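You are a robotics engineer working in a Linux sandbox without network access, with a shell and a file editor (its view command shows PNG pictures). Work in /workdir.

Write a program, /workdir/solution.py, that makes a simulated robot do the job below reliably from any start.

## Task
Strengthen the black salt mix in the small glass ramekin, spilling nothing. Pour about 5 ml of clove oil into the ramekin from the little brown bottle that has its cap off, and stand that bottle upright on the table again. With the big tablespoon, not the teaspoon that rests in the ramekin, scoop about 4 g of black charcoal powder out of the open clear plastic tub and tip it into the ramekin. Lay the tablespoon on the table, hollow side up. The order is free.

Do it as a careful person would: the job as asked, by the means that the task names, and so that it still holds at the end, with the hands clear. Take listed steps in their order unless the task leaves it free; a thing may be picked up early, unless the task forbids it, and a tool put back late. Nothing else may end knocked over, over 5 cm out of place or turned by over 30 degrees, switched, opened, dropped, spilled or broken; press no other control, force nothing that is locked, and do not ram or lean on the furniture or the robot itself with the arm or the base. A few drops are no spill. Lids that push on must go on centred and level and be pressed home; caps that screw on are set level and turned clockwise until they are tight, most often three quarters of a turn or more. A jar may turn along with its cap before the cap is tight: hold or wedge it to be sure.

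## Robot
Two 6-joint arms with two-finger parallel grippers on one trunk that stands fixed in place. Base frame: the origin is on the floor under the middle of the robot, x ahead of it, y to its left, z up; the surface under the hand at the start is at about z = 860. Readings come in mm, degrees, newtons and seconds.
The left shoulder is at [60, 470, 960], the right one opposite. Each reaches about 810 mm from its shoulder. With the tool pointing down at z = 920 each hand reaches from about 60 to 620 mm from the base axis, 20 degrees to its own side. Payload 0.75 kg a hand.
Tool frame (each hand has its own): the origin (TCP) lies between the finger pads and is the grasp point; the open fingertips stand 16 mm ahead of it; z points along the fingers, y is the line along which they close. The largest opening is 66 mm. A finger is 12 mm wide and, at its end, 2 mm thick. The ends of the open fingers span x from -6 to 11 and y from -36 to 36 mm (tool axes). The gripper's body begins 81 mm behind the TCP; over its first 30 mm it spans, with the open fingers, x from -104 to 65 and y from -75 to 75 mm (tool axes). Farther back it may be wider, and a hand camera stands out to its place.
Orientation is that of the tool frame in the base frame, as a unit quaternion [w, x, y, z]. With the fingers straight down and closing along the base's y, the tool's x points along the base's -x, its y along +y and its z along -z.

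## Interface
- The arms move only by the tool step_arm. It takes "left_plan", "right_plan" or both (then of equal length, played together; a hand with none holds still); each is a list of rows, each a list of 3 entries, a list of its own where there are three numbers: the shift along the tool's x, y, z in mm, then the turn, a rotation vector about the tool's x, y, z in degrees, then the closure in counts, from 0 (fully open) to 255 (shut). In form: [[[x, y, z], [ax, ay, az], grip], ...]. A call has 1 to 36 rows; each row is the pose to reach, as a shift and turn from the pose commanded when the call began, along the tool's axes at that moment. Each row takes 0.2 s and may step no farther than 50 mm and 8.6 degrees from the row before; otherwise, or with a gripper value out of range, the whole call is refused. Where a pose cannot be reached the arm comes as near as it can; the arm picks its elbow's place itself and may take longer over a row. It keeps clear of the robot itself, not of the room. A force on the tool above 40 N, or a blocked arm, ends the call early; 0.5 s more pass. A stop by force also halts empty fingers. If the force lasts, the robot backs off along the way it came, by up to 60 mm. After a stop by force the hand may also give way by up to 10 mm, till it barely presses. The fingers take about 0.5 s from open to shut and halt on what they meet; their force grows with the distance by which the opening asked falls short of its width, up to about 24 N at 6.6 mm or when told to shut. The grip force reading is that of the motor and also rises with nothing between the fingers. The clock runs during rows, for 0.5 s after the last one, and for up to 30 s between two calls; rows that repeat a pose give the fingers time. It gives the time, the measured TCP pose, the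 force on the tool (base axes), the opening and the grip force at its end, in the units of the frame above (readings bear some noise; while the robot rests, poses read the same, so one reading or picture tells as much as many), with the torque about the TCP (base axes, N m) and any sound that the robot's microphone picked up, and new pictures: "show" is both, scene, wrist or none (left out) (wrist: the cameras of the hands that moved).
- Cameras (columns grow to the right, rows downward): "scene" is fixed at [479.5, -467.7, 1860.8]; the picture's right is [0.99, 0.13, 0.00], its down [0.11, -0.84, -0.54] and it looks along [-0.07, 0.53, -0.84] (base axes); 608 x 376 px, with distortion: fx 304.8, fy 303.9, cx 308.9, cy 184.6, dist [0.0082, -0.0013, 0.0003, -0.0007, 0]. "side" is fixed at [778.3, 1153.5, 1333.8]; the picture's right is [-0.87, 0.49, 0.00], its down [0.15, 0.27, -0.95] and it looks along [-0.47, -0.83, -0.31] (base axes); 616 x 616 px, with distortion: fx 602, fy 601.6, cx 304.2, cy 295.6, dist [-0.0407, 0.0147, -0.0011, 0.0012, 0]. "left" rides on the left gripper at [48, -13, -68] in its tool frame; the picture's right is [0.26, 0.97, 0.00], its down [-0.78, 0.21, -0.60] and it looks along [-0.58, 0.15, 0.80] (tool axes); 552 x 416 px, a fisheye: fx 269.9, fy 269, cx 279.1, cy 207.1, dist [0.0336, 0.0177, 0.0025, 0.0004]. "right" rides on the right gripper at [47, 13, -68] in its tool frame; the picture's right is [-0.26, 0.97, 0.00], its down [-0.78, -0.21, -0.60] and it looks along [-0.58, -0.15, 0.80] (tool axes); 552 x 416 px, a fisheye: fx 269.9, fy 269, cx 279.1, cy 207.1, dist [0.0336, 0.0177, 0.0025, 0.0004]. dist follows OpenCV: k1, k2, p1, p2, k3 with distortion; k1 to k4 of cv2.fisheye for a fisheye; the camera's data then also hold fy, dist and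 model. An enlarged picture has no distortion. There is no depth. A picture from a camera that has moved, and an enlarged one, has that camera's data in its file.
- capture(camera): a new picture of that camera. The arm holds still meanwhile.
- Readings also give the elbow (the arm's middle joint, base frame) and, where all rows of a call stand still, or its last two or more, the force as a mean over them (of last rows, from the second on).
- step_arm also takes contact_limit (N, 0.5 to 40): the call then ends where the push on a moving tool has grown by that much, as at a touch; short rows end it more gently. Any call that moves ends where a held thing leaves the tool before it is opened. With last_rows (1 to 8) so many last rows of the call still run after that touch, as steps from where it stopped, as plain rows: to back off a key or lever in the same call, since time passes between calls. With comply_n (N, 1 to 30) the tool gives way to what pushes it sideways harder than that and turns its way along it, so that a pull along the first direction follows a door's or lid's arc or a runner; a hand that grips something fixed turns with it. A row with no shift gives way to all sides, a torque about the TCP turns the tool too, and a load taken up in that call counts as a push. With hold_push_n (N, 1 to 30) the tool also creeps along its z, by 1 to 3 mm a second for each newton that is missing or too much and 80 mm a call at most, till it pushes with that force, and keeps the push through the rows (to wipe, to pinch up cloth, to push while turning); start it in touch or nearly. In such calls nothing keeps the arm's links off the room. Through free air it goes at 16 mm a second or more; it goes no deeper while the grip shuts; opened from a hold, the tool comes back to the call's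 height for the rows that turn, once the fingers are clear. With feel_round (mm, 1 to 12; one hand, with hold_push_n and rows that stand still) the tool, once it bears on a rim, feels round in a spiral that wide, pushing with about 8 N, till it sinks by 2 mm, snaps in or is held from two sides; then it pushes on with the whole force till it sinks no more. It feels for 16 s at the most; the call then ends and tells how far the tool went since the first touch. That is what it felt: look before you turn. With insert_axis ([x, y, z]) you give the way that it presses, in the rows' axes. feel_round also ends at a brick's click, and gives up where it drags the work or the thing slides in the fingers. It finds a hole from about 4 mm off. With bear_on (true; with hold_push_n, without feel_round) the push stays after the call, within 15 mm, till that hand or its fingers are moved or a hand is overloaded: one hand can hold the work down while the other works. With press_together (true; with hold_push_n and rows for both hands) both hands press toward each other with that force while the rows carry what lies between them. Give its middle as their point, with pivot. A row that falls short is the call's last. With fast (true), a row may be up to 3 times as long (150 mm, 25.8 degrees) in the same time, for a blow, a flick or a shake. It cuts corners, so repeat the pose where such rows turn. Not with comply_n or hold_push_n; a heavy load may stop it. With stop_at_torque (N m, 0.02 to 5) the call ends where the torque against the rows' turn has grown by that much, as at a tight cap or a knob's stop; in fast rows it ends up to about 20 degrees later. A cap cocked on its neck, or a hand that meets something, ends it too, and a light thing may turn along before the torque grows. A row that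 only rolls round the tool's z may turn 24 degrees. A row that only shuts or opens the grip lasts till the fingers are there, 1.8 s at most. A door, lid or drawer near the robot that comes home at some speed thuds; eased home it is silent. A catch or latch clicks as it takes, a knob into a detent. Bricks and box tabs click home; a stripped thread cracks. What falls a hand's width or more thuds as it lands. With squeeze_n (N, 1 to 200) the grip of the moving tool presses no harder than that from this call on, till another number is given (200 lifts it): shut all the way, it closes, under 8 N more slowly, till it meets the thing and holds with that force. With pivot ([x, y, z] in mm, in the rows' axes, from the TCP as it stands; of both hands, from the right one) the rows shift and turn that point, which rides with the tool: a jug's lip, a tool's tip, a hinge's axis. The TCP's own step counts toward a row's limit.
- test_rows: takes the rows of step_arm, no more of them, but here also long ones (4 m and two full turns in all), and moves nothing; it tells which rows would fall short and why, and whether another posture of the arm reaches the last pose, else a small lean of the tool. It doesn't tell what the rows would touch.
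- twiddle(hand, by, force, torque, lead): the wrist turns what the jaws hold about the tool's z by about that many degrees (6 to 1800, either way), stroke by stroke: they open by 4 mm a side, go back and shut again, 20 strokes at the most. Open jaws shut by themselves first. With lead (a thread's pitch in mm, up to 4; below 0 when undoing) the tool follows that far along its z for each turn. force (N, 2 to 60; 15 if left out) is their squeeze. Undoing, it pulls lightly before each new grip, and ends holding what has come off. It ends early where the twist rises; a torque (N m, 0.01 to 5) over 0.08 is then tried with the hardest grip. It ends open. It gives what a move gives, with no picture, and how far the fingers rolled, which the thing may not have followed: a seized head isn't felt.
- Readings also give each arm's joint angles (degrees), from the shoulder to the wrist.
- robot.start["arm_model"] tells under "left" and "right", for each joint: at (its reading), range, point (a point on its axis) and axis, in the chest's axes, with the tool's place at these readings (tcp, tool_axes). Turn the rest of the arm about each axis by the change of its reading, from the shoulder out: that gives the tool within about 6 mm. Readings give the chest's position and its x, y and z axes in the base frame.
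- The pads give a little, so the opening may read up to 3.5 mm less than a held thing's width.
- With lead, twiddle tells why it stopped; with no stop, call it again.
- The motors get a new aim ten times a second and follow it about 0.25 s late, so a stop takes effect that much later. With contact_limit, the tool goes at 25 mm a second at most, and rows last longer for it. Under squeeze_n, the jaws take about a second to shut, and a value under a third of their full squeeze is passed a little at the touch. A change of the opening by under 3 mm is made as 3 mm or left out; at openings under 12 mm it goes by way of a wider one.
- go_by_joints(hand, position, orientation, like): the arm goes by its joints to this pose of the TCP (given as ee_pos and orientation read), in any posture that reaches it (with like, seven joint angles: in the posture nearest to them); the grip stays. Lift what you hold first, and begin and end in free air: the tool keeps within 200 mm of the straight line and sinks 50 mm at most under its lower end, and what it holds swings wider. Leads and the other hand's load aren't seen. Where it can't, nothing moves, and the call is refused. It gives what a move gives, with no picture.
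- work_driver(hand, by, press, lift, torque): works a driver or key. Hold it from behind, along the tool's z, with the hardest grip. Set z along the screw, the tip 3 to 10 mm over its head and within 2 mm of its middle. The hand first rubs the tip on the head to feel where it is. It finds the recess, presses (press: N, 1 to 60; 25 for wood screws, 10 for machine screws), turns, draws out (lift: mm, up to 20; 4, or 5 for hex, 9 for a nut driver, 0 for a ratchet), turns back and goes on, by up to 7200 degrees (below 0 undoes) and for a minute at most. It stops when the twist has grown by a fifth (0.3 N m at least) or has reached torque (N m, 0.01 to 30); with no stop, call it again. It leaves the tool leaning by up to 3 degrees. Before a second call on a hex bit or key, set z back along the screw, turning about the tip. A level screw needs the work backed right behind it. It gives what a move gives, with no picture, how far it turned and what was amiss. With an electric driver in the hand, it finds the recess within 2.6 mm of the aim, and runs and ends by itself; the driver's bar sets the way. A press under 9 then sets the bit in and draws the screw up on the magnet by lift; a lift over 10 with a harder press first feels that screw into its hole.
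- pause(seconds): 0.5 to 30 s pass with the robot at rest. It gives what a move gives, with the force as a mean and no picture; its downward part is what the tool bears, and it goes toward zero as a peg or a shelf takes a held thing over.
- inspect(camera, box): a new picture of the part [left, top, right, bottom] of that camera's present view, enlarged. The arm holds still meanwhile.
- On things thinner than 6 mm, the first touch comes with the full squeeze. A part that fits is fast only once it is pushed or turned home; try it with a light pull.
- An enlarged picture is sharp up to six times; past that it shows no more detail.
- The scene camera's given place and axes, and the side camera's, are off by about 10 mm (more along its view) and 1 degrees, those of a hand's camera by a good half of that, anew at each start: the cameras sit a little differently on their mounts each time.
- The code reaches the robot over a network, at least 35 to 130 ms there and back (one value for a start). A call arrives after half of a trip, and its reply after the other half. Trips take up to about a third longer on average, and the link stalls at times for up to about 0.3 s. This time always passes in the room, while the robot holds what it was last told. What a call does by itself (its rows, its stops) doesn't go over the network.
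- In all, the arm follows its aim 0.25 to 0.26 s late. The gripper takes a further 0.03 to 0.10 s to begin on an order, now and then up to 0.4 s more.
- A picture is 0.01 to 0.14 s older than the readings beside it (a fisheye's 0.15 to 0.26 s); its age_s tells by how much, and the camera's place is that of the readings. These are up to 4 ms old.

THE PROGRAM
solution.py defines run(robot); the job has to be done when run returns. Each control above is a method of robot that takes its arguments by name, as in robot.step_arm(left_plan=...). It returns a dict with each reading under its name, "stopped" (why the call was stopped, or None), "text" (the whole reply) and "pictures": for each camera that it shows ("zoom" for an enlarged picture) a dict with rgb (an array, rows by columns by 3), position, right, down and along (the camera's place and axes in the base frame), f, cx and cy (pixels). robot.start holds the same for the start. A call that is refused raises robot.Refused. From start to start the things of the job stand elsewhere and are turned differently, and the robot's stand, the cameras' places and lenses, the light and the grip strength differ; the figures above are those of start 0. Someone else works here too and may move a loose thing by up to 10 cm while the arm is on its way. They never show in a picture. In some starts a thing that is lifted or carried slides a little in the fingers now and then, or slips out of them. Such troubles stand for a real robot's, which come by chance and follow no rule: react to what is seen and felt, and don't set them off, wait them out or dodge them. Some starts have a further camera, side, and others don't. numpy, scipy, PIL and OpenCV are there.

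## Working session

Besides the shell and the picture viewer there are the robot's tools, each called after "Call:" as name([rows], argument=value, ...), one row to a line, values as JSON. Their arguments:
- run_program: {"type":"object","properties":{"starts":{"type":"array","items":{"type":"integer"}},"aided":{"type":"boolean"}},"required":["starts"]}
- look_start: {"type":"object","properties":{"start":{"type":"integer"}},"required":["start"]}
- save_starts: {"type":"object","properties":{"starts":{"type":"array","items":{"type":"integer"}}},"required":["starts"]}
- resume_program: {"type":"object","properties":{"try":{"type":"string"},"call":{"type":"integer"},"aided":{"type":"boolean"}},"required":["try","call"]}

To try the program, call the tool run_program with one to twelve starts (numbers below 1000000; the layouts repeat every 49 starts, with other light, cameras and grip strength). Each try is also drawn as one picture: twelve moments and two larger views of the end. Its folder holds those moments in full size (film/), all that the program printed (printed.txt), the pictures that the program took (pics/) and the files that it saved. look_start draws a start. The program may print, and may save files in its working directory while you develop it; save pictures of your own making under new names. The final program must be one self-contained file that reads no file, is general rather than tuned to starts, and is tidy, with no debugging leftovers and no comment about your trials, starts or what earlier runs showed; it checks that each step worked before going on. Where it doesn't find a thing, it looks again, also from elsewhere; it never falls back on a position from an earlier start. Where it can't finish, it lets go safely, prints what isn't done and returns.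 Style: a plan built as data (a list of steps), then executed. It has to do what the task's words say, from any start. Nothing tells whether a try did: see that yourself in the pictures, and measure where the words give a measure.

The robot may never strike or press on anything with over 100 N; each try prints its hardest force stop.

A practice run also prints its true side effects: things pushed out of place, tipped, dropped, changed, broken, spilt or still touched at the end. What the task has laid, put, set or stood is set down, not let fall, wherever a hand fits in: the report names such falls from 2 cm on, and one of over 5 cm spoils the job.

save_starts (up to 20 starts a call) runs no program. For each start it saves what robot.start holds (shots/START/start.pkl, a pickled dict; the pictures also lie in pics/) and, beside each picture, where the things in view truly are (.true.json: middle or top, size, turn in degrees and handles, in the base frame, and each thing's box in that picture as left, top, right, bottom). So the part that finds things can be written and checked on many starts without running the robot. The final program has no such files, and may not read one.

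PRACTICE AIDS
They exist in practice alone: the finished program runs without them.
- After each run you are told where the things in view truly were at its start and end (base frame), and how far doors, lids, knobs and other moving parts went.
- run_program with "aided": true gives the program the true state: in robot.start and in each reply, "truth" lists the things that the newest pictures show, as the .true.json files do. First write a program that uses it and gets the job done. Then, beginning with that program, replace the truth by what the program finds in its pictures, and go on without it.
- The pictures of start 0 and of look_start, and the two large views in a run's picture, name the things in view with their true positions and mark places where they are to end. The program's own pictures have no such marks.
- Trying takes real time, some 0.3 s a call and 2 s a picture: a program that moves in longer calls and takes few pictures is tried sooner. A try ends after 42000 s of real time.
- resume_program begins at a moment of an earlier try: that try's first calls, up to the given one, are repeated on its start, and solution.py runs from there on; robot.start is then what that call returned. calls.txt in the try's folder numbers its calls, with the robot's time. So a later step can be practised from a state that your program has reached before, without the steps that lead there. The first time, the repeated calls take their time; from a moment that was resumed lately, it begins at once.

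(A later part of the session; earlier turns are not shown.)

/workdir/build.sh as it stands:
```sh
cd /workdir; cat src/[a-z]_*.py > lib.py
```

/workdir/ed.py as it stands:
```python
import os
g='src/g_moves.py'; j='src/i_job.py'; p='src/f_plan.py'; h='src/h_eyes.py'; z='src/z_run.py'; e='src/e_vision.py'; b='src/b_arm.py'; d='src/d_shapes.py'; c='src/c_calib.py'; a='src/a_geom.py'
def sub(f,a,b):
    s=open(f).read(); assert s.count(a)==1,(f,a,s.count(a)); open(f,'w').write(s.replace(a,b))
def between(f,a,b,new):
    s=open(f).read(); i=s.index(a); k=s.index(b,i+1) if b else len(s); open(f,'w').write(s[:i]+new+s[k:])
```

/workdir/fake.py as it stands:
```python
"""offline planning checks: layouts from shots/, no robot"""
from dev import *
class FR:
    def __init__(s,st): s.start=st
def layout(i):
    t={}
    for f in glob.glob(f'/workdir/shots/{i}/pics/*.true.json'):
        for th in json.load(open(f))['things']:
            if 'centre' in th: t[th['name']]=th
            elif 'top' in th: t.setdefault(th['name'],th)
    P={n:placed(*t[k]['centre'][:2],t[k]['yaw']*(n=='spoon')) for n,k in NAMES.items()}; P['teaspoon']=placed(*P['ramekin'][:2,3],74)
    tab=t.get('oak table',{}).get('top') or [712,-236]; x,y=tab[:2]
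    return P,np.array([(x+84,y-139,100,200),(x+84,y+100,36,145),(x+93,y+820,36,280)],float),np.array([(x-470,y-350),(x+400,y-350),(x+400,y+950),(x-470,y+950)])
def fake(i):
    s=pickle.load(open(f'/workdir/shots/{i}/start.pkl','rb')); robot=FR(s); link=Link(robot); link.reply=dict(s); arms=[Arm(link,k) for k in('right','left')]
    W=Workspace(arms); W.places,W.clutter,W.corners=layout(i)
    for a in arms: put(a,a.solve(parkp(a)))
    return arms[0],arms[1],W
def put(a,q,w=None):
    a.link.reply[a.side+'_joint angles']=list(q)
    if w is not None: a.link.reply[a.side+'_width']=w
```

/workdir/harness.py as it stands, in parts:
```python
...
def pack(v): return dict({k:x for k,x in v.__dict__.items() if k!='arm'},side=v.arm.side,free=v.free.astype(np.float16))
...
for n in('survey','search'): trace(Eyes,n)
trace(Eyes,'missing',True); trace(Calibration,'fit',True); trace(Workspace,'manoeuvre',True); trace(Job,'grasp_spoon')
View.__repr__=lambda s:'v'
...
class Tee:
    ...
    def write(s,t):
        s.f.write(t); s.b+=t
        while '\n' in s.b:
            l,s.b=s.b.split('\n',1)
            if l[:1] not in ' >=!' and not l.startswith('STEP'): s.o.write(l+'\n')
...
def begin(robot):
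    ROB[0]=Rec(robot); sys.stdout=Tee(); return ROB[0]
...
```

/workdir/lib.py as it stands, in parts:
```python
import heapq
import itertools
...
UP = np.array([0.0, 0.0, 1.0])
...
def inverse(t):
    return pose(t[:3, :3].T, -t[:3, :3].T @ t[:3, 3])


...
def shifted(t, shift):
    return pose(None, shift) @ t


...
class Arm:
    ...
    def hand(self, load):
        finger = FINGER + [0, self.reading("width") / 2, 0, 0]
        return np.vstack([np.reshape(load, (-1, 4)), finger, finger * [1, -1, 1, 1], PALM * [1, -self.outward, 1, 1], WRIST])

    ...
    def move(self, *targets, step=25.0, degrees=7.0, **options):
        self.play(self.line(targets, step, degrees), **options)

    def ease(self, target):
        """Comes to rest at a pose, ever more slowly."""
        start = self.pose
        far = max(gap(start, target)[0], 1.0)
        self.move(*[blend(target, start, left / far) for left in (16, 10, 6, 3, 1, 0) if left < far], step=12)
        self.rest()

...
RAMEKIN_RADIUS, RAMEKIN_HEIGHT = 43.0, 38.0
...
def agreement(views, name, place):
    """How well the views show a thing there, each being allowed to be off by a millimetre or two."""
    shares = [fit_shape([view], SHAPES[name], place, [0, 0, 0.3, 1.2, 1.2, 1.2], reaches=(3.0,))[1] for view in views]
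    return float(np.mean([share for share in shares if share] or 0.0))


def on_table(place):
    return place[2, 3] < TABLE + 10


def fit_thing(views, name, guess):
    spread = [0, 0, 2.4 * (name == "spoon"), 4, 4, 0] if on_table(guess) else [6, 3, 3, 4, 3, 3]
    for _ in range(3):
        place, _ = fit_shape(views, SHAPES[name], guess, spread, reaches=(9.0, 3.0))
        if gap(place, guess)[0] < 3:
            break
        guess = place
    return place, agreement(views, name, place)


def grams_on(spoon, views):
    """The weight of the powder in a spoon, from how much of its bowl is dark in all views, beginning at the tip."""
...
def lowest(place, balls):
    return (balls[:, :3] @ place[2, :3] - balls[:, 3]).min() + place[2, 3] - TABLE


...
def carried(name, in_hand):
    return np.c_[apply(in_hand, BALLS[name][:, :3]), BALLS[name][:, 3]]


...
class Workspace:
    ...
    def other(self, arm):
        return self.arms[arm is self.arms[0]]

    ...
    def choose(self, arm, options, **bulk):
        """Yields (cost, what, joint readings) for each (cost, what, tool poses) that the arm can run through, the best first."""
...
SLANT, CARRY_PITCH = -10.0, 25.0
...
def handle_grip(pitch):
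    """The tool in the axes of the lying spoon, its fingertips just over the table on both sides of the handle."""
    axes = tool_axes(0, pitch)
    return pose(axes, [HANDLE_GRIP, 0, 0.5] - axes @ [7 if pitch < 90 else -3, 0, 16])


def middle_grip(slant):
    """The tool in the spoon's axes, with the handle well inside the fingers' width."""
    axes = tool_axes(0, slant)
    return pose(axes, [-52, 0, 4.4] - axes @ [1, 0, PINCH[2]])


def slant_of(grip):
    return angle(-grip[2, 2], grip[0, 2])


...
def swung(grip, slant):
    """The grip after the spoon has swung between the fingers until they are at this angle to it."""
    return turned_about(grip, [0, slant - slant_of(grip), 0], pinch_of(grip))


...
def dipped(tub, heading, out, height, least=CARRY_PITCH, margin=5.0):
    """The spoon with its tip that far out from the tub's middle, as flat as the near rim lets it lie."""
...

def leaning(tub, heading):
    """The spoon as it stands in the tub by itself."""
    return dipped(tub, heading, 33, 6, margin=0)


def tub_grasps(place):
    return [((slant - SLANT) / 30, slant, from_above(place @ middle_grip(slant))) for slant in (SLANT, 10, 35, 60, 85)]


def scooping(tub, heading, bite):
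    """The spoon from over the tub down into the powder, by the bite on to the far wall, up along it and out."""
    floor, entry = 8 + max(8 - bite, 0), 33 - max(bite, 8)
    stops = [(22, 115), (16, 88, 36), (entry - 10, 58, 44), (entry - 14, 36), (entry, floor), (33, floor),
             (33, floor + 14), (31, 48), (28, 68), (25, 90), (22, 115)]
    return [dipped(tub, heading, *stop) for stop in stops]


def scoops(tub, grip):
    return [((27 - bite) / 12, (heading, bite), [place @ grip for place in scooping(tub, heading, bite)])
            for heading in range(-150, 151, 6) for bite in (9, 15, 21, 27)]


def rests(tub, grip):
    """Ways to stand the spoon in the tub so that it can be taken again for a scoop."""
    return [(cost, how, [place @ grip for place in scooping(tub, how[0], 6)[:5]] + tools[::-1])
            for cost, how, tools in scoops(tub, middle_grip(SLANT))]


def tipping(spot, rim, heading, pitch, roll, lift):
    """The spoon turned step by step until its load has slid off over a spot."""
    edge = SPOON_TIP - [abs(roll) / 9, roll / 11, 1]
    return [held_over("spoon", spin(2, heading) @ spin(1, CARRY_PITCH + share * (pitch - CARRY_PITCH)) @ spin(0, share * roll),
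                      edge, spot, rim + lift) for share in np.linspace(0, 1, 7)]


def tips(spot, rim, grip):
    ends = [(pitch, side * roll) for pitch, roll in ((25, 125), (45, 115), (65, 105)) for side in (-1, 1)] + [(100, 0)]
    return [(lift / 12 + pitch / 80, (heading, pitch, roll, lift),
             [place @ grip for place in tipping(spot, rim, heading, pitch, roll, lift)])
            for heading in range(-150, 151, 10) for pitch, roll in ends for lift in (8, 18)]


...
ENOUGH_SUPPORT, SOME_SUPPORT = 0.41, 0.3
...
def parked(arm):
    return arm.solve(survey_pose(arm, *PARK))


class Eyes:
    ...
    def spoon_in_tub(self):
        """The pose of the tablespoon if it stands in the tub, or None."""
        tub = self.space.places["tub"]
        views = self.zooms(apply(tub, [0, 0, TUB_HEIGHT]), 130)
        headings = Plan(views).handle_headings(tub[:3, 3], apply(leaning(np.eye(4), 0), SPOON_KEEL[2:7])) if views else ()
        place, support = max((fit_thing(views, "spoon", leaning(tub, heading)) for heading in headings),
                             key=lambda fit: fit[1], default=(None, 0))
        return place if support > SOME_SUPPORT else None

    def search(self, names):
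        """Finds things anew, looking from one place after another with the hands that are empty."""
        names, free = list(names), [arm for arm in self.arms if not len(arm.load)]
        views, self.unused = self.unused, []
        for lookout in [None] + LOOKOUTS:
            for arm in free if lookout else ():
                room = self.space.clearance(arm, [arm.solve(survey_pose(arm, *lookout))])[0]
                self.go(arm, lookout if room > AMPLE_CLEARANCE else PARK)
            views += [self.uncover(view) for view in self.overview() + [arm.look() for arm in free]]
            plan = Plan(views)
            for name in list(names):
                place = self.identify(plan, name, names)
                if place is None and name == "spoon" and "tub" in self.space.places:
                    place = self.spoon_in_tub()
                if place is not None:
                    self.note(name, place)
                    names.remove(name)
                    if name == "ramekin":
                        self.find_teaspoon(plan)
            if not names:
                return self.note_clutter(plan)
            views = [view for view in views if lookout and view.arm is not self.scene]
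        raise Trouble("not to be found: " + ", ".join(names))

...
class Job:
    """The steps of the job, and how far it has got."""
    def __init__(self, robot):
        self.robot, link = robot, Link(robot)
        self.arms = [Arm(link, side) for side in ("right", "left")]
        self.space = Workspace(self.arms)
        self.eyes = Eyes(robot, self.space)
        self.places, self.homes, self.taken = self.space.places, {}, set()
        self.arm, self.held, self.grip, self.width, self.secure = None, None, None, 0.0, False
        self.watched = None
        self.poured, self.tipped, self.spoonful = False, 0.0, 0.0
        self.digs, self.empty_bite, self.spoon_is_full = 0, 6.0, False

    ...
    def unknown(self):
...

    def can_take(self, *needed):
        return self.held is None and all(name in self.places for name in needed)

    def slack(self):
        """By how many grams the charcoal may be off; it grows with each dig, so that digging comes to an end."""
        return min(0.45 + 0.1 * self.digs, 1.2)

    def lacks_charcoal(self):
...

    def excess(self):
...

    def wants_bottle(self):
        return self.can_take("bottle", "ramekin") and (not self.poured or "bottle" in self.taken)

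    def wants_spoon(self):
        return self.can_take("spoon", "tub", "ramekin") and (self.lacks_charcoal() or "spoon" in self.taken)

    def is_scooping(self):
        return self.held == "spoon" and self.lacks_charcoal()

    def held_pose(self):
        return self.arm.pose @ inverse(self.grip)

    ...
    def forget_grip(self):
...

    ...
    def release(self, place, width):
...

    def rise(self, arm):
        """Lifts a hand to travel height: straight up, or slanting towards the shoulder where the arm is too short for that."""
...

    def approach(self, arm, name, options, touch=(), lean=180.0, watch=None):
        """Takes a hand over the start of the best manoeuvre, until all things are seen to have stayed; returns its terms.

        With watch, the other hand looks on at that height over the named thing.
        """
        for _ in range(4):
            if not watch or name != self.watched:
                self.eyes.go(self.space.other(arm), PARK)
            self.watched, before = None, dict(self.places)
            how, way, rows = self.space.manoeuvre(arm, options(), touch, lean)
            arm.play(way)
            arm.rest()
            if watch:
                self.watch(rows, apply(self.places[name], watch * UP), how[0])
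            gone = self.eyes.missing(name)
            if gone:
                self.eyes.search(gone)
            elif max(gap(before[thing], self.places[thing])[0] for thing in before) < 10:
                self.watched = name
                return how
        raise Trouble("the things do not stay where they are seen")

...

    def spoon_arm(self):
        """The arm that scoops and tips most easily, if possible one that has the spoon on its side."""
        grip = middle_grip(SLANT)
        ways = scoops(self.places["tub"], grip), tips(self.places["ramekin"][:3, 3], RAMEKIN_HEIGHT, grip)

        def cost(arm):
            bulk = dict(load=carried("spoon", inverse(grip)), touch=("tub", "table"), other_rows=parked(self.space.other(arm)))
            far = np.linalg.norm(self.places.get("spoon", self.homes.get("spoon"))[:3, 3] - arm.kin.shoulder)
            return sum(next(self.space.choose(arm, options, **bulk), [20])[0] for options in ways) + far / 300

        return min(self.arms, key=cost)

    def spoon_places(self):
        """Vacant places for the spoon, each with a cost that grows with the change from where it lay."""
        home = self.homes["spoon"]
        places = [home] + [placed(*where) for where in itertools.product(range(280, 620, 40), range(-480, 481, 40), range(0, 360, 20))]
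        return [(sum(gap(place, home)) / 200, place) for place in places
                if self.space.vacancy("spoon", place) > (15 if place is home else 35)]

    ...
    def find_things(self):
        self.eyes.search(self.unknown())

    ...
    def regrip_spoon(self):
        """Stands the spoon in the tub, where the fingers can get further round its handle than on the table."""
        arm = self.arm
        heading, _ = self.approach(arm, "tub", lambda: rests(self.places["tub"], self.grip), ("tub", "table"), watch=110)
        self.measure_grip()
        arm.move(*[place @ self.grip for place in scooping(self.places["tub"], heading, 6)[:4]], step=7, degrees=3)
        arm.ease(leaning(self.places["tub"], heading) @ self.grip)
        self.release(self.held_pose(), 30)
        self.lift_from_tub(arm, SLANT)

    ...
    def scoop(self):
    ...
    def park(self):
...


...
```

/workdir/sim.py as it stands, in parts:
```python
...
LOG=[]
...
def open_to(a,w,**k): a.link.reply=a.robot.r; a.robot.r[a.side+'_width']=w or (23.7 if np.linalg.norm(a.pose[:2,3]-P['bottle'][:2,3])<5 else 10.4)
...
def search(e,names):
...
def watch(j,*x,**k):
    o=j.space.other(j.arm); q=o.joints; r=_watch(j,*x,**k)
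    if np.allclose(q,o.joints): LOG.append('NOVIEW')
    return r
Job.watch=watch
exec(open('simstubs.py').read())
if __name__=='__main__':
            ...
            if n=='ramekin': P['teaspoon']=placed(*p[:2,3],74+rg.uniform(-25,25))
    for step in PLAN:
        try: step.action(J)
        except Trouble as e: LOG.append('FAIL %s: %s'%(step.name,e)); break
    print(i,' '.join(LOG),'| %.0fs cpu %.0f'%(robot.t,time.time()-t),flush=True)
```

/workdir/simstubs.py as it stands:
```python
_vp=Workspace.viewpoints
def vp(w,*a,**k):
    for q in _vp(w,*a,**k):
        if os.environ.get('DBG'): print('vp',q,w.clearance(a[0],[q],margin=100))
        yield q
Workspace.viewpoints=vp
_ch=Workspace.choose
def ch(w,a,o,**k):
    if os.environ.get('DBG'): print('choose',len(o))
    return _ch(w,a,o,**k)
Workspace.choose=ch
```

```bash
cd /workdir; export OMP_NUM_THREADS=1; cat > src/z_run.py <<'E'


# ---------------------------------------------------------------- the plan

Aim = namedtuple("Aim", "name reached failures tries")
SIGHT = Aim("finding all the things", lambda job: not job.unknown(), 3, 20)
OIL = Aim("pouring the clove oil", lambda job: job.poured, 6, 12)
STANDING = Aim("standing the bottle on the table", lambda job: job.is_down("bottle"), 4, 12)
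SPOONFUL = Aim("scooping the charcoal", lambda job: job.excess() >= -job.slack(), 9, 45)
TIPPED = Aim("tipping the charcoal in", lambda job: not job.lacks_charcoal(), 4, 10)
LYING = Aim("laying the tablespoon on the table", lambda job: job.is_down("spoon"), 5, 12)

# The first step that is due is taken next, so after trouble the plan goes on from how things then stand.
Step = namedtuple("Step", "name action aim held needs due")
PLAN = [
    Step("look the table over", Job.survey, SIGHT, [None], [],
         lambda job: job.space.corners is None),
    Step("find the things", Job.find_things, SIGHT, [None, "bottle", "spoon"], [],
         lambda job: job.unknown()),
    Step("take the open bottle", Job.take_bottle, OIL, [None], ["bottle", "ramekin"],
         lambda job: not job.poured or not job.is_down("bottle")),
    Step("pour the clove oil", Job.pour, OIL, ["bottle"], ["ramekin"],
         lambda job: not job.poured),
    Step("stand the bottle on the table", Job.stand_bottle, STANDING, ["bottle"], [],
         lambda job: True),
    Step("take the tablespoon", Job.take_spoon, SPOONFUL, [None], ["spoon", "tub", "ramekin"],
         lambda job: job.wants_spoon() and on_table(job.places["spoon"])),
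    Step("take the tablespoon out of the tub", Job.fetch_spoon, SPOONFUL, [None], ["spoon", "tub", "ramekin"],
         lambda job: job.wants_spoon()),
    Step("lay the tablespoon more handily", Job.move_spoon, SPOONFUL, ["spoon"], ["tub", "ramekin"],
         lambda job: job.lacks_charcoal() and (abs(slant_of(job.grip)) > 28 or job.arm is not job.spoon_arm())),
    Step("get a better hold of the tablespoon", Job.regrip_spoon, SPOONFUL, ["spoon"], ["tub"],
         lambda job: job.lacks_charcoal() and not job.secure),
    Step("scoop the charcoal", Job.scoop, SPOONFUL, ["spoon"], ["tub"],
         lambda job: job.excess() < -job.slack() and not job.spoon_is_full),
    Step("put back too large a spoonful", Job.put_back, SPOONFUL, ["spoon"], ["tub"],
         lambda job: job.spoonful and job.excess() > job.slack()),
    Step("tip the charcoal into the ramekin", Job.tip, TIPPED, ["spoon"], ["ramekin"],
         lambda job: job.spoonful),
    Step("lay the tablespoon on the table", Job.lay_spoon, LYING, ["spoon"], [],
         lambda job: True),
]


def attempt(job, name, action):
    try:
        action(job)
    except (Trouble, job.robot.Refused) as trouble:
        print(f"Could not {name}: {trouble}")
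        return False
    return True


def run(robot):
    job, tries, failures = Job(robot), Counter(), Counter()

    def is_due(step):
        return (tries[step.aim] < step.aim.tries and failures[step.aim] < step.aim.failures
                and job.held in step.held and all(name in job.places for name in step.needs) and step.due(job))

    while step := next(filter(is_due, PLAN), None):
        tries[step.aim] += 1
        if not attempt(job, step.name, step.action):
            failures[step.aim] += 1
            attempt(job, "get clear", Job.recover)
    attempt(job, "clear the hands", Job.finish)
    undone = [aim.name for aim in (SIGHT, OIL, STANDING, SPOONFUL, TIPPED, LYING) if not aim.reached(job)]
    print("Not done: " + "; ".join(undone) if undone else f"Done, with about {job.tipped:.1f} g of charcoal.")
E
cat > t.py <<'E'
from ed import *
between(j,'    def can_take','    def slack','''    def is_down(self, name):
        """Whether a thing is on the table, and was set down there rather than dropped."""
        return name in self.places and name not in self.taken

''')
between(j,'    def wants_bottle','    def held_pose','''    def wants_spoon(self):
        return self.lacks_charcoal() or not self.is_down("spoon")

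''')
sub(j,'self.watched = None\n        self.poured','self.watched, self.scooper = None, None\n        self.poured')
sub(j,'''        return min(self.arms, key=cost)''','''        self.scooper = self.scooper or min(self.arms, key=cost)
        return self.scooper''')
sub(j,'''        self.eyes.search(self.unknown())''','''        self.search(self.unknown())''')
sub(j,'''                self.eyes.search(gone)''','''                self.search(gone)''')
sub(j,'''    def approach(''','''    def search(self, names):
        self.eyes.search(names)
        if {"tub", "ramekin"} & set(names) and not self.spoonful:
            self.scooper = None

    def approach(''')
sub(e,'''    return place, agreement(views, name, place)


def grams''','''    return place, agreement(views, name, place) / (1.0 if on_table(guess) else 0.75)


def grams''')
sub(e,'''def fit_thing(views, name, guess):
''','''def fit_thing(views, name, guess):
    """The place of a thing near a guess and how sure that is; one that stands in the tub is partly hidden."""
''')
sub(h,'''        return place if support > SOME_SUPPORT else None''','''        return place if support > ENOUGH_SUPPORT else None''')
s=open('sim.py').read()
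i=s.index('    for step in PLAN:'); k=s.index('    print(i,')
s=s[:i]+'''    lib.Job=lambda r:J; lib.Job.recover=Job.recover; lib.Job.finish=Job.finish; lib.print=lambda t:LOG.append('<%s>'%t) if not t.startswith('Done') else 0; lib.run(robot)
'''+s[k:]
s=s.replace("exec(open('simstubs.py').read())","""Eyes.stayed=lambda e,n,c=None:True
BITE=[0]; _scooping=lib.scooping
def scooping_(t,h,b): BITE[0]=b; return _scooping(t,h,b)
lib.scooping=scooping_
def weigh(j): g=max(BITE[0]-6,0)/3.7; BITE[0]=0; return g
Job.weigh=weigh
exec(open('simstubs.py').read())""").replace("if np.allclose(q,o.joints): LOG","if np.abs(parked(o)-o.joints).max()<3: LOG")
open('sim.py','w').write(s)
open(j,'a').write('''
    def finish(self):
        """Lowers what is still held until it touches, lets it go and draws the hands back."""
        if self.held:
            arm = self.arm
            with contextlib.suppress(Trouble):
                arm.move(shifted(arm.pose, -lowest(arm.pose, arm.hand(arm.load)) * UP), step=5, contact_limit=12)
            arm.open_to(46)
            self.forget_grip()
            self.rise(arm)
        self.park()
''')
sub(a,'import heapq','import contextlib\nimport heapq')
E
python t.py; sh build.sh; (timeout 560 python sim.py $(seq 0 2 35) > /tmp/s0 2>&1 & timeout 560 python sim.py $(seq 1 2 35) > /tmp/s1 2>&1; wait); cat /tmp/s0 /tmp/s1 | sort -n | cut -c1-260
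```

```text
0 L90,40 L30,1,0,9 L(541,445,90) R114,0 R(560,-240,-60),42 R54,42 R-6,27 R-6,27 R20,25,-125,8 [r gap 8] [r gap 8] <Could not tip the charcoal into the ramekin: some of it stays in the spoon> R20,25,-125,8 [r gap 8] [r gap 8] <Could not tip the charcoal into th
1 L87,40 L0,1,0,9 L(357,316,87) R54,42 R-6,27 R-6,27 R10,25,-125,8 [r gap 8] [r gap 8] <Could not tip the charcoal into the ramekin: some of it stays in the spoon> R10,25,-125,8 [r gap 8] [r gap 8] <Could not tip the charcoal into the ramekin: some of it stays
2 L39,40 L0,1,0,9 L(228,107,39) R54,52 [r gap 6] R120,27 [r gap 6] R120,27 R130,25,125,8 [r gap 8] [r gap 8] <Could not tip the charcoal into the ramekin: some of it stays in the spoon> R130,25,125,8 [r gap 8] [r gap 8] <Could not tip the charcoal into the ram
3 L75,40 L10,1,0,9 L(430,266,75) R54,42 R84,27 R84,27 R40,25,125,8 [r gap 8] [r gap 8] <Could not tip the charcoal into the ramekin: some of it stays in the spoon> R40,25,125,8 [r gap 8] [r gap 8] <Could not tip the charcoal into the ramekin: some of it stays 
4 L75,40 L30,1,-28,18 L(460,289,75) R78,0 R(400,-360,-100),42 R54,42 R-24,27 R-24,27 R0,25,-125,8 [r gap 8] [r gap 8] [r gap 8] <Could not tip the charcoal into the ramekin: some of it stays in the spoon> R0,25,-125,8 [r gap 8] [r gap 8] [r gap 8] <Could not t
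5 L261,40 L270,1,0,9 L(451,366,-99) R54,42 R108,27 R108,27 R90,25,125,8 [r gap 8] [r gap 8] <Could not tip the charcoal into the ramekin: some of it stays in the spoon> R90,25,125,8 [r gap 8] [r gap 8] <Could not tip the charcoal into the ramekin: some of it s
6 L90,40 L20,1,0,9 L(326,324,90) R78,0 R(480,-240,120),42 R54,42 R132,27 R132,27 R110,25,125,8 [r gap 8] [r gap 8] [r gap 8] <Could not tip the charcoal into the ramekin: some of it stays in the spoon> R110,25,125,8 [r gap 8] [r gap 8] [r gap 8] <Could not tip
7 L27,40 L20,1,-28,9 L(562,279,27) R114,0 R(480,-400,-100),42 R54,42 R-18,27 R-18,27 R0,25,-125,8 [r gap 8] [r gap 8] <Could not tip the charcoal into the ramekin: some of it stays in the spoon> R0,25,-125,8 [r gap 8] [r gap 8] <Could not tip the charcoal into
8 L48,40 L20,1,-28,9 L(576,297,48) R54,42 R-30,27 R-30,27 R0,25,-125,8 [r gap 8] [r gap 8] <Could not tip the charcoal into the ramekin: some of it stays in the spoon> R0,25,-125,8 [r gap 8] [r gap 8] <Could not tip the charcoal into the ramekin: some of it st
9 L84,40 L10,1,0,9 L(439,319,84) R114,0 R(520,-280,-80),42 R54,42 R-24,27 R-24,27 R10,25,-125,8 [r gap 8] [r gap 8] <Could not tip the charcoal into the ramekin: some of it stays in the spoon> R10,25,-125,8 [r gap 8] [r gap 8] <Could not tip the charcoal into 
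10 L84,40 L20,1,-28,9 L(483,369,84) R126,0 [r gap 5] R(440,-240,140),42 R54,42 R102,27 R102,27 R80,25,125,8 [r gap 8] [r gap 8] [r gap 8] <Could not tip the charcoal into the ramekin: some of it stays in the spoon> R80,25,125,8 [r gap 8] [r gap 8] [r gap 8] <C
11 L300,40 L270,1,0,9 L(652,440,-60) R78,0 R(440,-120,-20),42 L42,42 L-12,27 L-12,27 L30,25,125,8 [l gap 8] [l gap 8] <Could not tip the charcoal into the ramekin: some of it stays in the spoon> L30,25,125,8 [l gap 8] [l gap 8] <Could not tip the charcoal into
12 L84,40 L260,1,28,9 L(487,357,84) R54,42 R18,21 R18,21 R30,25,125,8 [r gap 8] [r gap 8] <Could not tip the charcoal into the ramekin: some of it stays in the spoon> R30,25,125,8 [r gap 8] [r gap 8] <Could not tip the charcoal into the ramekin: some of it sta
13 L264,40 L220,-1,28,9 L(614,192,-90) R114,0 R(520,-160,120),42 R54,42 R84,27 R84,27 R30,25,125,8 [r jump 24] [r gap 8] [r gap 8] <Could not tip the charcoal into the ramekin: some of it stays in the spoon> R30,25,125,8 [r gap 8] [r gap 8] <Could not tip the 
14 L66,40 L20,1,-28,9 L(455,245,66) R114,0 R(520,-320,-80),42 R54,42 R-24,27 R-24,27 R0,25,-125,8 [r gap 8] [r gap 8] <Could not tip the charcoal into the ramekin: some of it stays in the spoon> R0,25,-125,8 [r gap 8] [r gap 8] <Could not tip the charcoal into
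15 L102,40 L20,1,0,9 L(400,454,102) R66,42 R72,21 R72,21 R90,25,125,8 [r gap 8] [r gap 8] <Could not tip the charcoal into the ramekin: some of it stays in the spoon> R90,25,125,8 [r gap 8] [r gap 8] <Could not tip the charcoal into the ramekin: some of it sta
16 L51,40 L230,1,55,30 L(504,225,51) R102,0 R(600,-400,-80),42 R54,42 R-6,27 R-6,27 R10,25,-125,8 [r gap 8] [r gap 8] <Could not tip the charcoal into the ramekin: some of it stays in the spoon> R10,25,-125,8 [r gap 8] [r gap 8] <Could not tip the charcoal int
17 L12,40 L20,1,-28,9 L(539,363,12) R54,42 <Could not get a better hold of the tablespoon: the right arm has no free way there> <Could not get a better hold of the tablespoon: the right arm has no free way there> <Could not get a better hold of the tablespoon:
18 L0,40 L20,1,0,9 L(489,250,0) R54,42 R-18,27 R-18,27 R0,25,-125,8 [r gap 8] [r gap 8] <Could not tip the charcoal into the ramekin: some of it stays in the spoon> R0,25,-125,8 [r gap 8] [r gap 8] <Could not tip the charcoal into the ramekin: some of it stays
19 L93,40 L30,1,0,9 L(382,342,93) R78,0 R(400,-160,-60),42 R54,42 R0,27 R0,27 R20,25,-125,8 [r gap 8] [r gap 8] <Could not tip the charcoal into the ramekin: some of it stays in the spoon> R20,25,-125,8 [r gap 8] [r gap 8] <Could not tip the charcoal into the 
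20 L102,40 L10,1,0,9 L(374,384,102) R54,42 R12,27 R12,27 R30,25,-125,8 [r gap 8] [r gap 8] [r gap 8] <Could not tip the charcoal into the ramekin: some of it stays in the spoon> R30,25,-125,8 [r gap 8] [r gap 8] [r gap 8] <Could not tip the charcoal into the r
21 L69,40 L20,1,0,9 L(596,439,69) R54,42 R36,27 R36,27 R20,25,-125,8 [r gap 8] [r gap 8] <Could not tip the charcoal into the ramekin: some of it stays in the spoon> R20,25,-125,8 [r gap 8] [r gap 8] <Could not tip the charcoal into the ramekin: some of it sta
22 L48,40 L30,1,0,9 L(588,282,48) R54,42 R18,27 R24,27 R30,25,-125,8 [r gap 8] [r gap 8] [r gap 8] <Could not tip the charcoal into the ramekin: some of it stays in the spoon> R30,25,-125,8 [r gap 8] [r gap 8] [r gap 8] <Could not tip the charcoal into the ram
23 L108,40 L30,1,0,9 NOVIEW L(419,442,108) R54,42 R78,27 R72,27 R40,25,125,8 [r gap 8] [r gap 8] <Could not tip the charcoal into the ramekin: some of it stays in the spoon> R40,25,125,8 [r gap 8] [r gap 8] <Could not tip the charcoal into the ramekin: some of
24 L12,40 L20,1,-28,9 L(562,353,12) R54,42 R-12,27 R-12,27 R20,25,-125,8 [r gap 8] [r gap 8] [r gap 8] <Could not tip the charcoal into the ramekin: some of it stays in the spoon> R20,25,-125,8 [r gap 8] [r gap 8] [r gap 8] <Could not tip the charcoal into the
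25 L258,40 L240,-1,0,9 L(593,327,-102) R114,0 R(400,-120,-100),42 L54,42 L-72,27 L-72,27 L-100,25,-125,8 [l gap 8] [l gap 8] [l gap 8] <Could not tip the charcoal into the ramekin: some of it stays in the spoon> L-100,25,-125,8 [l gap 8] [l gap 8] [l gap 8] <C
26 L243,40 [l gap 7] L20,1,-28,9 L(503,69,-111) R54,42 R-12,27 R-12,27 R10,25,-125,8 [r gap 8] [r gap 8] <Could not tip the charcoal into the ramekin: some of it stays in the spoon> R10,25,-125,8 [r gap 8] [r gap 8] <Could not tip the charcoal into the ramekin
27 L60,40 L240,1,28,18 L(555,310,60) R54,42 R84,27 R84,27 R20,25,125,8 [r gap 8] [r gap 8] <Could not tip the charcoal into the ramekin: some of it stays in the spoon> R20,25,125,8 [r gap 8] [r gap 8] <Could not tip the charcoal into the ramekin: some of it st
28 L273,40 L280,1,28,9 L(589,349,-87) R90,0 R(440,-200,140),42 R54,42 R90,27 R90,27 R40,25,125,8 [r jump 23] [r gap 8] [r gap 8] <Could not tip the charcoal into the ramekin: some of it stays in the spoon> R40,25,125,8 [r gap 8] [r gap 8] <Could not tip the ch
29 L42,40 L240,1,28,18 L(442,142,42) R114,0 R(440,-280,140),42 R54,42 R84,27 R84,27 R90,25,125,8 [r gap 8] [r gap 8] <Could not tip the charcoal into the ramekin: some of it stays in the spoon> R90,25,125,8 [r gap 8] [r gap 8] <Could not tip the charcoal into 
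30 L54,40 L220,1,55,18 [l gap 8] [l gap 5] [l gap 5] L(432,184,54) R54,42 R108,27 R108,27 R100,25,125,8 [r gap 8] [r gap 8] [r gap 8] <Could not tip the charcoal into the ramekin: some of it stays in the spoon> R100,25,125,8 [r gap 8] [r gap 8] [r gap 8] <Coul
31 L42,40 L30,1,0,9 L(659,327,42) R54,42 R24,27 R24,27 R20,25,-125,8 [r gap 8] [r gap 8] <Could not tip the charcoal into the ramekin: some of it stays in the spoon> R20,25,-125,8 [r gap 8] [r gap 8] <Could not tip the charcoal into the ramekin: some of it sta
33 L273,40 L230,-1,28,9 [l gap 7] [l gap 7] [l gap 7] L(582,212,-87) R78,0 R(480,-280,120),42 R54,42 R78,27 R78,27 R90,25,125,8 [r gap 8] [r gap 8] [r gap 8] <Could not tip the charcoal into the ramekin: some of it stays in the spoon> R90,25,125,8 [r gap 8] [r
```

```bash
cd /workdir; export OMP_NUM_THREADS=1; cat > t.py <<'E'
from ed import *
between(j,'    def spoon_arm','    def spoon_places','''    def spoon_arm(self):
        """The arm that scoops and tips most easily, if possible one that has the spoon on its side."""
        def cost(arm):
            grip = middle_grip(SLANT)
            ways = scoops(self.places["tub"], grip), tips(self.places["ramekin"][:3, 3], RAMEKIN_HEIGHT, grip)
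            bulk = dict(load=carried("spoon", inverse(grip)), touch=("tub", "table"), other_rows=parked(self.space.other(arm)))
            far = np.linalg.norm(self.places.get("spoon", self.homes.get("spoon"))[:3, 3] - arm.kin.shoulder)
            return sum(next(self.space.choose(arm, options, **bulk), [20])[0] for options in ways) + far / 300

        self.scooper = self.scooper or min(self.arms, key=cost)
        return self.scooper

''')
s=open('sim.py').read().replace('if c<8:','if c<5:').replace("lib.print=lambda t:LOG.append('<%s>'%t) if not t.startswith('Done') else 0","lib.print=lambda t:LOG.append('<%s>'%t) if not t.startswith('Done') and '<%s>'%t not in LOG else 0"); open('sim.py','w').write(s)
E
python t.py; sh build.sh; tail -3 /tmp/s0 | cut -c1-100; cat /tmp/s0 /tmp/s1 | sed 's/.*| //' | tr '\n' ';'; cat > t2.py <<'E'
from fake import *
for i in (17,12,15,32,34,35):
    R,L,W=fake(i); del W.places['spoon']; put(R,R.joints,10)
    for slant in (3,0,-10):
        grip=swung(handle_grip(54),slant); R.load=carried('spoon',inverse(grip))
        r=[(round(c,1),h) for c,h,_ in itertools.islice(W.choose(R,rests(W.places['tub'],grip),touch=('tub','table')),4)]
        print(i,W.places['tub'][:2,3],slant,r)
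    grip=middle_grip(-10);R.load=carried('spoon',inverse(grip)); print('   ',[(round(c,1),h) for c,h,_ in itertools.islice(W.choose(R,scoops(W.places['tub'],grip),touch=('tub','table')),6)])
E
python t2.py | sed 's/np.float64//g'
```

```text
26 L243,40 [l gap 7] L20,1,-28,9 L(503,69,-111) R54,42 R-12,27 R-12,27 R10,25,-125,8 [r gap 8] [r ga
28 L273,40 L280,1,28,9 L(589,349,-87) R90,0 R(440,-200,140),42 R54,42 R90,27 R90,27 R40,25,125,8 [r 
30 L54,40 L220,1,55,18 [l gap 8] [l gap 5] [l gap 5] L(432,184,54) R54,42 R108,27 R108,27 R100,25,12
1181s cpu 37;1160s cpu 36;1208s cpu 35;1182s cpu 38;1183s cpu 33;1155s cpu 35;1212s cpu 34;1188s cpu 36;1209s cpu 33;1213s cpu 33;1140s cpu 32;1155s cpu 32;1175s cpu 32;1159s cpu 33;1144s cpu 32;1153s cpu 30;1188s cpu 38;1144s cpu 34;1113s cpu 35;1180s cpu 35;1196s cpu 37;1169s cpu 35;1128s cpu 37;1103s cpu 35;168s cpu 5;1198s cpu 33;1096s cpu 33;1086s cpu 32;1240s cpu 34;1136s cpu 31;1183s cpu 35;1100s cpu 33;1179s cpu 35;17 [608.  42.] 3 []
17 [608.  42.] 0 []
17 [608.  42.] -10 [((0.8), (60, 21)), ((0.8), (24, 21)), ((0.8), (66, 21)), ((0.8), (24, 21))]
    [((0.8), (60, 21)), ((0.8), (24, 21)), ((0.8), (24, 21)), ((0.8), (66, 21)), ((0.8), (66, 21)), ((0.8), (60, 21))]
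12 [614.  17.] 3 []
12 [614.  17.] 0 [((1.0), (18, 21)), ((1.1), (18, 21)), ((1.1), (66, 21)), ((1.2), (66, 21))]
12 [614.  17.] -10 [((0.7), (66, 21)), ((0.7), (60, 21)), ((0.8), (18, 21)), ((0.8), (66, 21))]
    [((0.7), (66, 21)), ((0.8), (60, 21)), ((0.8), (18, 21)), ((0.8), (66, 21)), ((0.8), (60, 21)), ((0.8), (24, 21))]
15 [579.  46.] 3 []
15 [579.  46.] 0 [((1.0), (18, 21)), ((1.1), (72, 21)), ((1.1), (18, 21)), ((1.2), (72, 21))]
15 [579.  46.] -10 [((0.7), (72, 21)), ((0.7), (66, 21)), ((0.8), (66, 21)), ((0.8), (18, 21))]
    [((0.7), (72, 21)), ((0.7), (66, 21)), ((0.8), (66, 21)), ((0.8), (18, 21)), ((0.8), (24, 21)), ((0.8), (24, 21))]
32 [ 505. -142.] 3 [((0.2), (84, 27)), ((0.2), (78, 27)), ((0.2), (90, 27)), ((0.2), (96, 27))]
32 [ 505. -142.] 0 [((0.2), (84, 27)), ((0.2), (90, 27)), ((0.2), (78, 27)), ((0.2), (96, 27))]
32 [ 505. -142.] -10 [((0.2), (84, 27)), ((0.2), (90, 27)), ((0.2), (96, 27)), ((0.2), (102, 27))]
    [((0.2), (84, 27)), ((0.2), (90, 27)), ((0.2), (96, 27)), ((0.2), (102, 27)), ((0.2), (78, 27)), ((0.2), (108, 27))]
34 [ 660. -189.] 3 [((0.2), (60, 27)), ((0.2), (54, 27)), ((0.2), (66, 27)), ((0.2), (0, 27))]
34 [ 660. -189.] 0 [((0.2), (60, 27)), ((0.2), (54, 27)), ((0.2), (48, 27)), ((0.2), (66, 27))]
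34 [ 660. -189.] -10 [((0.2), (60, 27)), ((0.2), (54, 27)), ((0.2), (66, 27)), ((0.2), (48, 27))]
    [((0.2), (60, 27)), ((0.2), (66, 27)), ((0.2), (54, 27)), ((0.2), (48, 27)), ((0.2), (-12, 27)), ((0.2), (-6, 27))]
35 [379.   0.] 3 [((0.2), (102, 27)), ((0.2), (96, 27)), ((0.2), (108, 27)), ((0.2), (114, 27))]
35 [379.   0.] 0 [((0.2), (102, 27)), ((0.2), (108, 27)), ((0.2), (96, 27)), ((0.2), (114, 27))]
35 [379.   0.] -10 [((0.2), (102, 27)), ((0.2), (108, 27)), ((0.2), (114, 27)), ((0.2), (120, 27))]
    [((0.2), (102, 27)), ((0.2), (108, 27)), ((0.2), (114, 27)), ((0.2), (120, 27)), ((0.2), (96, 27)), ((0.2), (126, 27))]
```

```bash
cd /workdir; export OMP_NUM_THREADS=1; cat > t.py <<'E'
from ed import *
between(g,'def leaning','def tub_grasps','''def leaning(tub, heading, height=7):
    """The spoon as it stands in the tub by itself."""
    return dipped(tub, heading, 32, height, margin=0)


''')
between(g,'def rests','def tipping','''def resting(tub, heading, height):
    return scooping(tub, heading, 0)[:6:-1] + [leaning(tub, heading, height)]


def rests(tub, grip):
    """Ways to stand the spoon in the tub so that it can be taken again for a scoop."""
    return [(cost + height / 50, (heading, height), [place @ grip for place in resting(tub, heading, height)] + tools[5::-1])
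            for cost, (heading, _), tools in scoops(tub, middle_grip(SLANT)) for height in (9, 20)]


''')
sub(j,'heading, _ = self.approach(arm, "tub", lambda: rests','how = self.approach(arm, "tub", lambda: rests')
between(j,'''        arm.move(*[place @ self.grip for place in scooping(self.places["tub"], heading, 6)[:4]]''','        self.release(self.held_pose(), 30)','''        tools = [place @ self.grip for place in resting(self.places["tub"], *how)]
        arm.move(*tools[:-1], step=7, degrees=3)
        arm.ease(tools[-1])
''')
E
python t.py; sh build.sh; sed -i 's/(17,12,15,32,34,35)/(17,12,15)/' t2.py; python t2.py | sed 's/np.float64//g';  (timeout 500 python sim.py 12 17 32 $(seq 100 2 135) > /tmp/s0 2>&1 & timeout 500 python sim.py 15 34 35 $(seq 101 2 135) > /tmp/s1 2>&1; wait); cat /tmp/s0 /tmp/s1 | sort -n | cut -c1-230
```

```text
17 [608.  42.] 3 [((0.9), (60, 9)), ((0.9), (24, 9)), ((1.0), (30, 9)), ((1.1), (24, 9))]
17 [608.  42.] 0 [((0.9), (60, 9)), ((0.9), (24, 9)), ((1.0), (66, 9)), ((1.0), (24, 9))]
17 [608.  42.] -10 [((0.9), (60, 9)), ((0.9), (24, 9)), ((1.0), (66, 9)), ((1.0), (24, 9))]
    [((0.8), (60, 21)), ((0.8), (24, 21)), ((0.8), (24, 21)), ((0.8), (66, 21)), ((0.8), (66, 21)), ((0.8), (60, 21))]
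12 [614.  17.] 3 [((0.9), (60, 9)), ((0.9), (66, 9)), ((0.9), (24, 9)), ((0.9), (18, 9))]
12 [614.  17.] 0 [((0.9), (66, 9)), ((0.9), (60, 9)), ((0.9), (24, 9)), ((0.9), (18, 9))]
12 [614.  17.] -10 [((0.9), (66, 9)), ((0.9), (60, 9)), ((0.9), (18, 9)), ((0.9), (66, 9))]
    [((0.7), (66, 21)), ((0.8), (60, 21)), ((0.8), (18, 21)), ((0.8), (66, 21)), ((0.8), (60, 21)), ((0.8), (24, 21))]
15 [579.  46.] 3 [((0.9), (66, 9)), ((0.9), (72, 9)), ((0.9), (24, 9)), ((0.9), (18, 9))]
15 [579.  46.] 0 [((0.9), (72, 9)), ((0.9), (66, 9)), ((0.9), (24, 9)), ((0.9), (18, 9))]
15 [579.  46.] -10 [((0.9), (72, 9)), ((0.9), (66, 9)), ((0.9), (66, 9)), ((0.9), (18, 9))]
    [((0.7), (72, 21)), ((0.7), (66, 21)), ((0.8), (66, 21)), ((0.8), (18, 21)), ((0.8), (24, 21)), ((0.8), (24, 21))]
12 L84,40 L260,1,28,9 L(487,357,84) R54,42 R66,9 R66,21 R80,25,125,8 R(520,-280,100),54 | 243s cpu 3
15 L102,40 L20,1,0,9 L(400,454,102) R66,42 R66,9 R66,21 R90,25,125,8 R(320,-120,80),54 | 228s cpu 3
17 L12,40 L20,1,-28,9 L(539,363,12) R54,42 R24,9 R24,21 R30,25,-125,8 R(396,-128,-19),54 | 236s cpu 4
32 L264,40 L20,1,-28,9 [l jump 22] L(538,133,-96) R54,42 R96,9 R96,27 R110,25,125,8 R(360,-400,120),54 | 245s cpu 4
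34 L282,40 L240,1,55,18 L(613,177,-78) R66,42 R48,9 R48,27 R70,25,125,8 R(480,-360,40),54 | 233s cpu 4
35 L96,40 L30,1,0,9 L(452,391,96) R114,0 R(520,-160,120),42 R54,42 R126,9 R126,27 R100,25,125,8 R(520,-120,80),54 | 256s cpu 5
100 L39,40 L30,1,-28,9 L(505,358,39) R126,0 R(520,-200,-60),42 R54,42 R-18,9 R-18,27 R20,25,-125,8 R(560,-160,0),54 | 257s cpu 5
101 L96,40 L10,1,0,9 L(322,361,96) R54,42 R-12,9 R-12,27 R10,25,-125,8 R(336,-345,-90),54 | 241s cpu 4
102 L201,40 L210,-1,0,9 L(297,104,-159) R114,0 R(360,-320,140),42 R54,42 R120,9 R120,27 R100,25,125,8 R(360,-320,120),54 | 264s cpu 5
103 L48,40 L10,1,-28,9 L(407,193,48) R54,42 R96,9 R96,27 R80,25,125,8 R(298,-343,130),54 | 235s cpu 4
104 L60,40 L30,1,-28,9 L(424,242,60) R114,0 R(440,-360,-100),42 R54,42 R-24,9 R-24,27 R10,25,-125,8 R(440,-400,-80),54 | 261s cpu 5
105 L240,40 L220,-1,0,9 L(429,409,-120) R54,42 R90,9 R90,27 R100,25,125,8 R(476,-170,105),54 | 228s cpu 4
106 L93,40 L10,1,-28,9 L(307,363,93) R114,0 R(520,-200,100),42 R54,42 R120,9 R120,27 R110,25,125,8 R(560,-200,80),54 | 268s cpu 5
107 L57,40 L20,1,0,9 L(611,365,57) R114,0 R(520,-320,120),42 R54,42 R102,9 R102,27 R100,25,125,8 R(520,-320,100),54 | 266s cpu 4
108 L57,40 L10,1,-28,9 L(490,330,57) R54,42 R-30,9 R-30,27 R20,25,-125,8 R(480,-400,-60),54 | 238s cpu 3
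109 L84,40 L10,1,0,9 L(376,302,84) R114,0 R(560,-320,-80),42 R54,42 R-36,9 R-36,27 R0,25,-125,8 R(520,-80,-20),42 | 260s cpu 5
110 L69,40 L260,1,0,9 [l jump 23] L(548,415,69) R90,0 R(400,-200,140),42 R54,42 R120,9 R120,27 R40,25,125,8 R(400,-200,140),54 | 279s cpu 5
111 L63,40 L30,1,-28,9 L(654,538,63) R54,42 R30,9 R30,27 R70,25,-125,8 [r jump 26] R(496,-215,-33),54 | 236s cpu 3
112 L96,40 L30,1,-28,9 L(468,402,96) R90,0 R(560,-320,100),42 R54,42 R66,9 R66,21 R80,25,125,8 R(560,-320,80),54 | 263s cpu 4
113 L348,48 L40,1,0,9 NOVIEW L(640,89,-12) R114,0 R(520,-240,120),42 R54,42 R102,9 R102,27 R80,25,125,8 R(560,-240,80),54 | 243s cpu 4
114 L3,40 L0,1,-28,9 L(496,248,3) R114,0 R(560,-240,-60),42 R54,42 R-30,9 R-30,27 R0,25,-125,8 R(520,-280,-60),54 | 257s cpu 5
115 L120,40 L40,1,0,9 L(412,511,120) R66,42 R66,9 R66,27 R30,25,125,8 [r jump 27] R(320,-80,80),54 | 237s cpu 4
116 L72,40 L230,1,28,18 L(478,288,72) R114,0 R(560,-360,-80),42 R54,42 R0,9 R0,27 R20,25,-125,8 R(600,-320,-40),54 | 272s cpu 5
117 L75,40 L20,1,0,9 L(563,415,75) L54,42 L-6,9 L-6,27 L20,25,125,8 L(360,-40,-40),54 | 245s cpu 4
118 L54,40 L10,1,0,9 L(401,286,54) R54,42 R-24,9 R-24,27 R0,25,-125,8 R(520,-320,-60),54 | 235s cpu 4
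119 L90,40 L20,1,-28,9 L(353,331,90) R114,0 R(400,-160,-60),42 R54,42 R-24,9 R-24,27 R0,25,-125,8 R(440,-200,-60),54 | 262s cpu 5
120 L96,40 L10,1,0,9 L(430,377,96) R54,42 R18,9 R18,27 R40,25,-125,8 R(438,-317,-27),54 | 238s cpu 4
121 L78,40 L0,1,0,9 L(594,519,78) R54,42 R24,9 R24,27 R40,25,-125,8 R(393,-112,9),54 | 232s cpu 4
122 L18,40 L30,1,-28,9 L(617,263,18) R78,0 R(440,-160,-40),42 L42,42 L0,9 L0,27 L0,25,125,8 L(440,-40,-20),42 | 260s cpu 5
123 L108,40 L40,1,0,9 L(430,536,108) R78,0 R(480,-120,-40),42 L54,42 L24,9 L24,27 L30,25,125,8 L(400,-80,-20),42 | 269s cpu 5
124 L66,40 L10,1,-28,9 L(591,398,66) R54,42 R-24,9 R-24,27 R10,25,-125,8 R(440,-320,-80),54 | 245s cpu 4
125 L72,40 L60,1,-28,9 L(578,411,72) R126,0 R(440,-80,-100),42 L54,42 L-60,9 L-60,27 L-80,25,-125,8 L(440,-80,-80),42 | 265s cpu 5
126 L276,40 L230,1,55,18 L(571,120,-84) R66,42 R-30,9 R-30,27 R-10,25,-125,8 R(440,-400,-60),54 | 234s cpu 4
127 L81,40 L40,1,0,9 L(545,396,81) R54,42 R84,9 R84,27 R90,25,125,8 R(532,-432,75),54 | 239s cpu 4
128 L78,40 L40,1,-28,9 L(500,343,78) R90,0 R(360,-200,-80),42 L42,42 L-120,9 L-120,27 L-90,25,-125,8 L(520,40,-80),42 | 279s cpu 5
129 L66,40 L60,1,-28,9 L(391,210,66) R114,0 R(400,-240,140),42 R54,42 R72,9 R72,27 R80,25,125,8 R(400,-240,120),54 | 260s cpu 5
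130 L39,40 L50,1,-55,18 L(436,125,39) R42,42 R108,9 R108,27 R110,25,125,8 R(600,-320,60),54 | 234s cpu 4
131 L279,40 L50,1,0,9 L(612,274,-81) R66,52 R78,9 R78,27 R80,25,125,8 R(480,-360,40),54 | 246s cpu 4
132 L348,40 L210,1,55,30 L(632,115,-12) R54,42 R102,9 R102,27 R90,25,125,8 R(480,-440,100),54 | 236s cpu 4
133 L252,40 L30,1,-28,9 L(501,171,-108) R54,52 R102,9 R102,27 R110,25,125,8 R(440,-360,120),54 | 247s cpu 4
134 L42,40 L30,1,-28,9 L(636,250,42) R66,42 R6,9 R6,27 R20,25,-125,8 R(450,-307,3),54 | 235s cpu 4
135 L33,40 L40,1,0,9 L(487,450,33) <Could not take the tablespoon: the right arm has no free way there> <Not done: scooping the charcoal; tipping the charcoal in> | 138s cpu 1
```

```bash
cd /workdir; sed -i "s/; trace(Job,'grasp_spoon')//" harness.py; cat >> harness.py <<'E'
_go=lib.grams_on; WN=[0]
def go_(spoon,views):
    g=_go(spoon,views); WN[0]+=1; print('   weigh',WN[0],g and round(g,2),''.join(v.arm.side[0] for v in views))
    if SAVE[0] and views:
        pickle.dump((spoon,[pack(v) for v in views],g),open('w%02d.pkl'%WN[0],'wb'))
        cv2.imwrite('w%02d.jpg'%WN[0],np.hstack([cv2.resize(v.rgb[...,::-1],(v.width*300//v.height,300)) for v in views]))
    return g
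lib.grams_on=go_
E
cat > solution.py <<'E'
import sys; sys.path.insert(0,'/workdir')
import harness, lib
def run(robot): lib.run(harness.begin(robot))
E
cp solution.py wrap.py; python -c "import solution"
```

```text
(no output)
```

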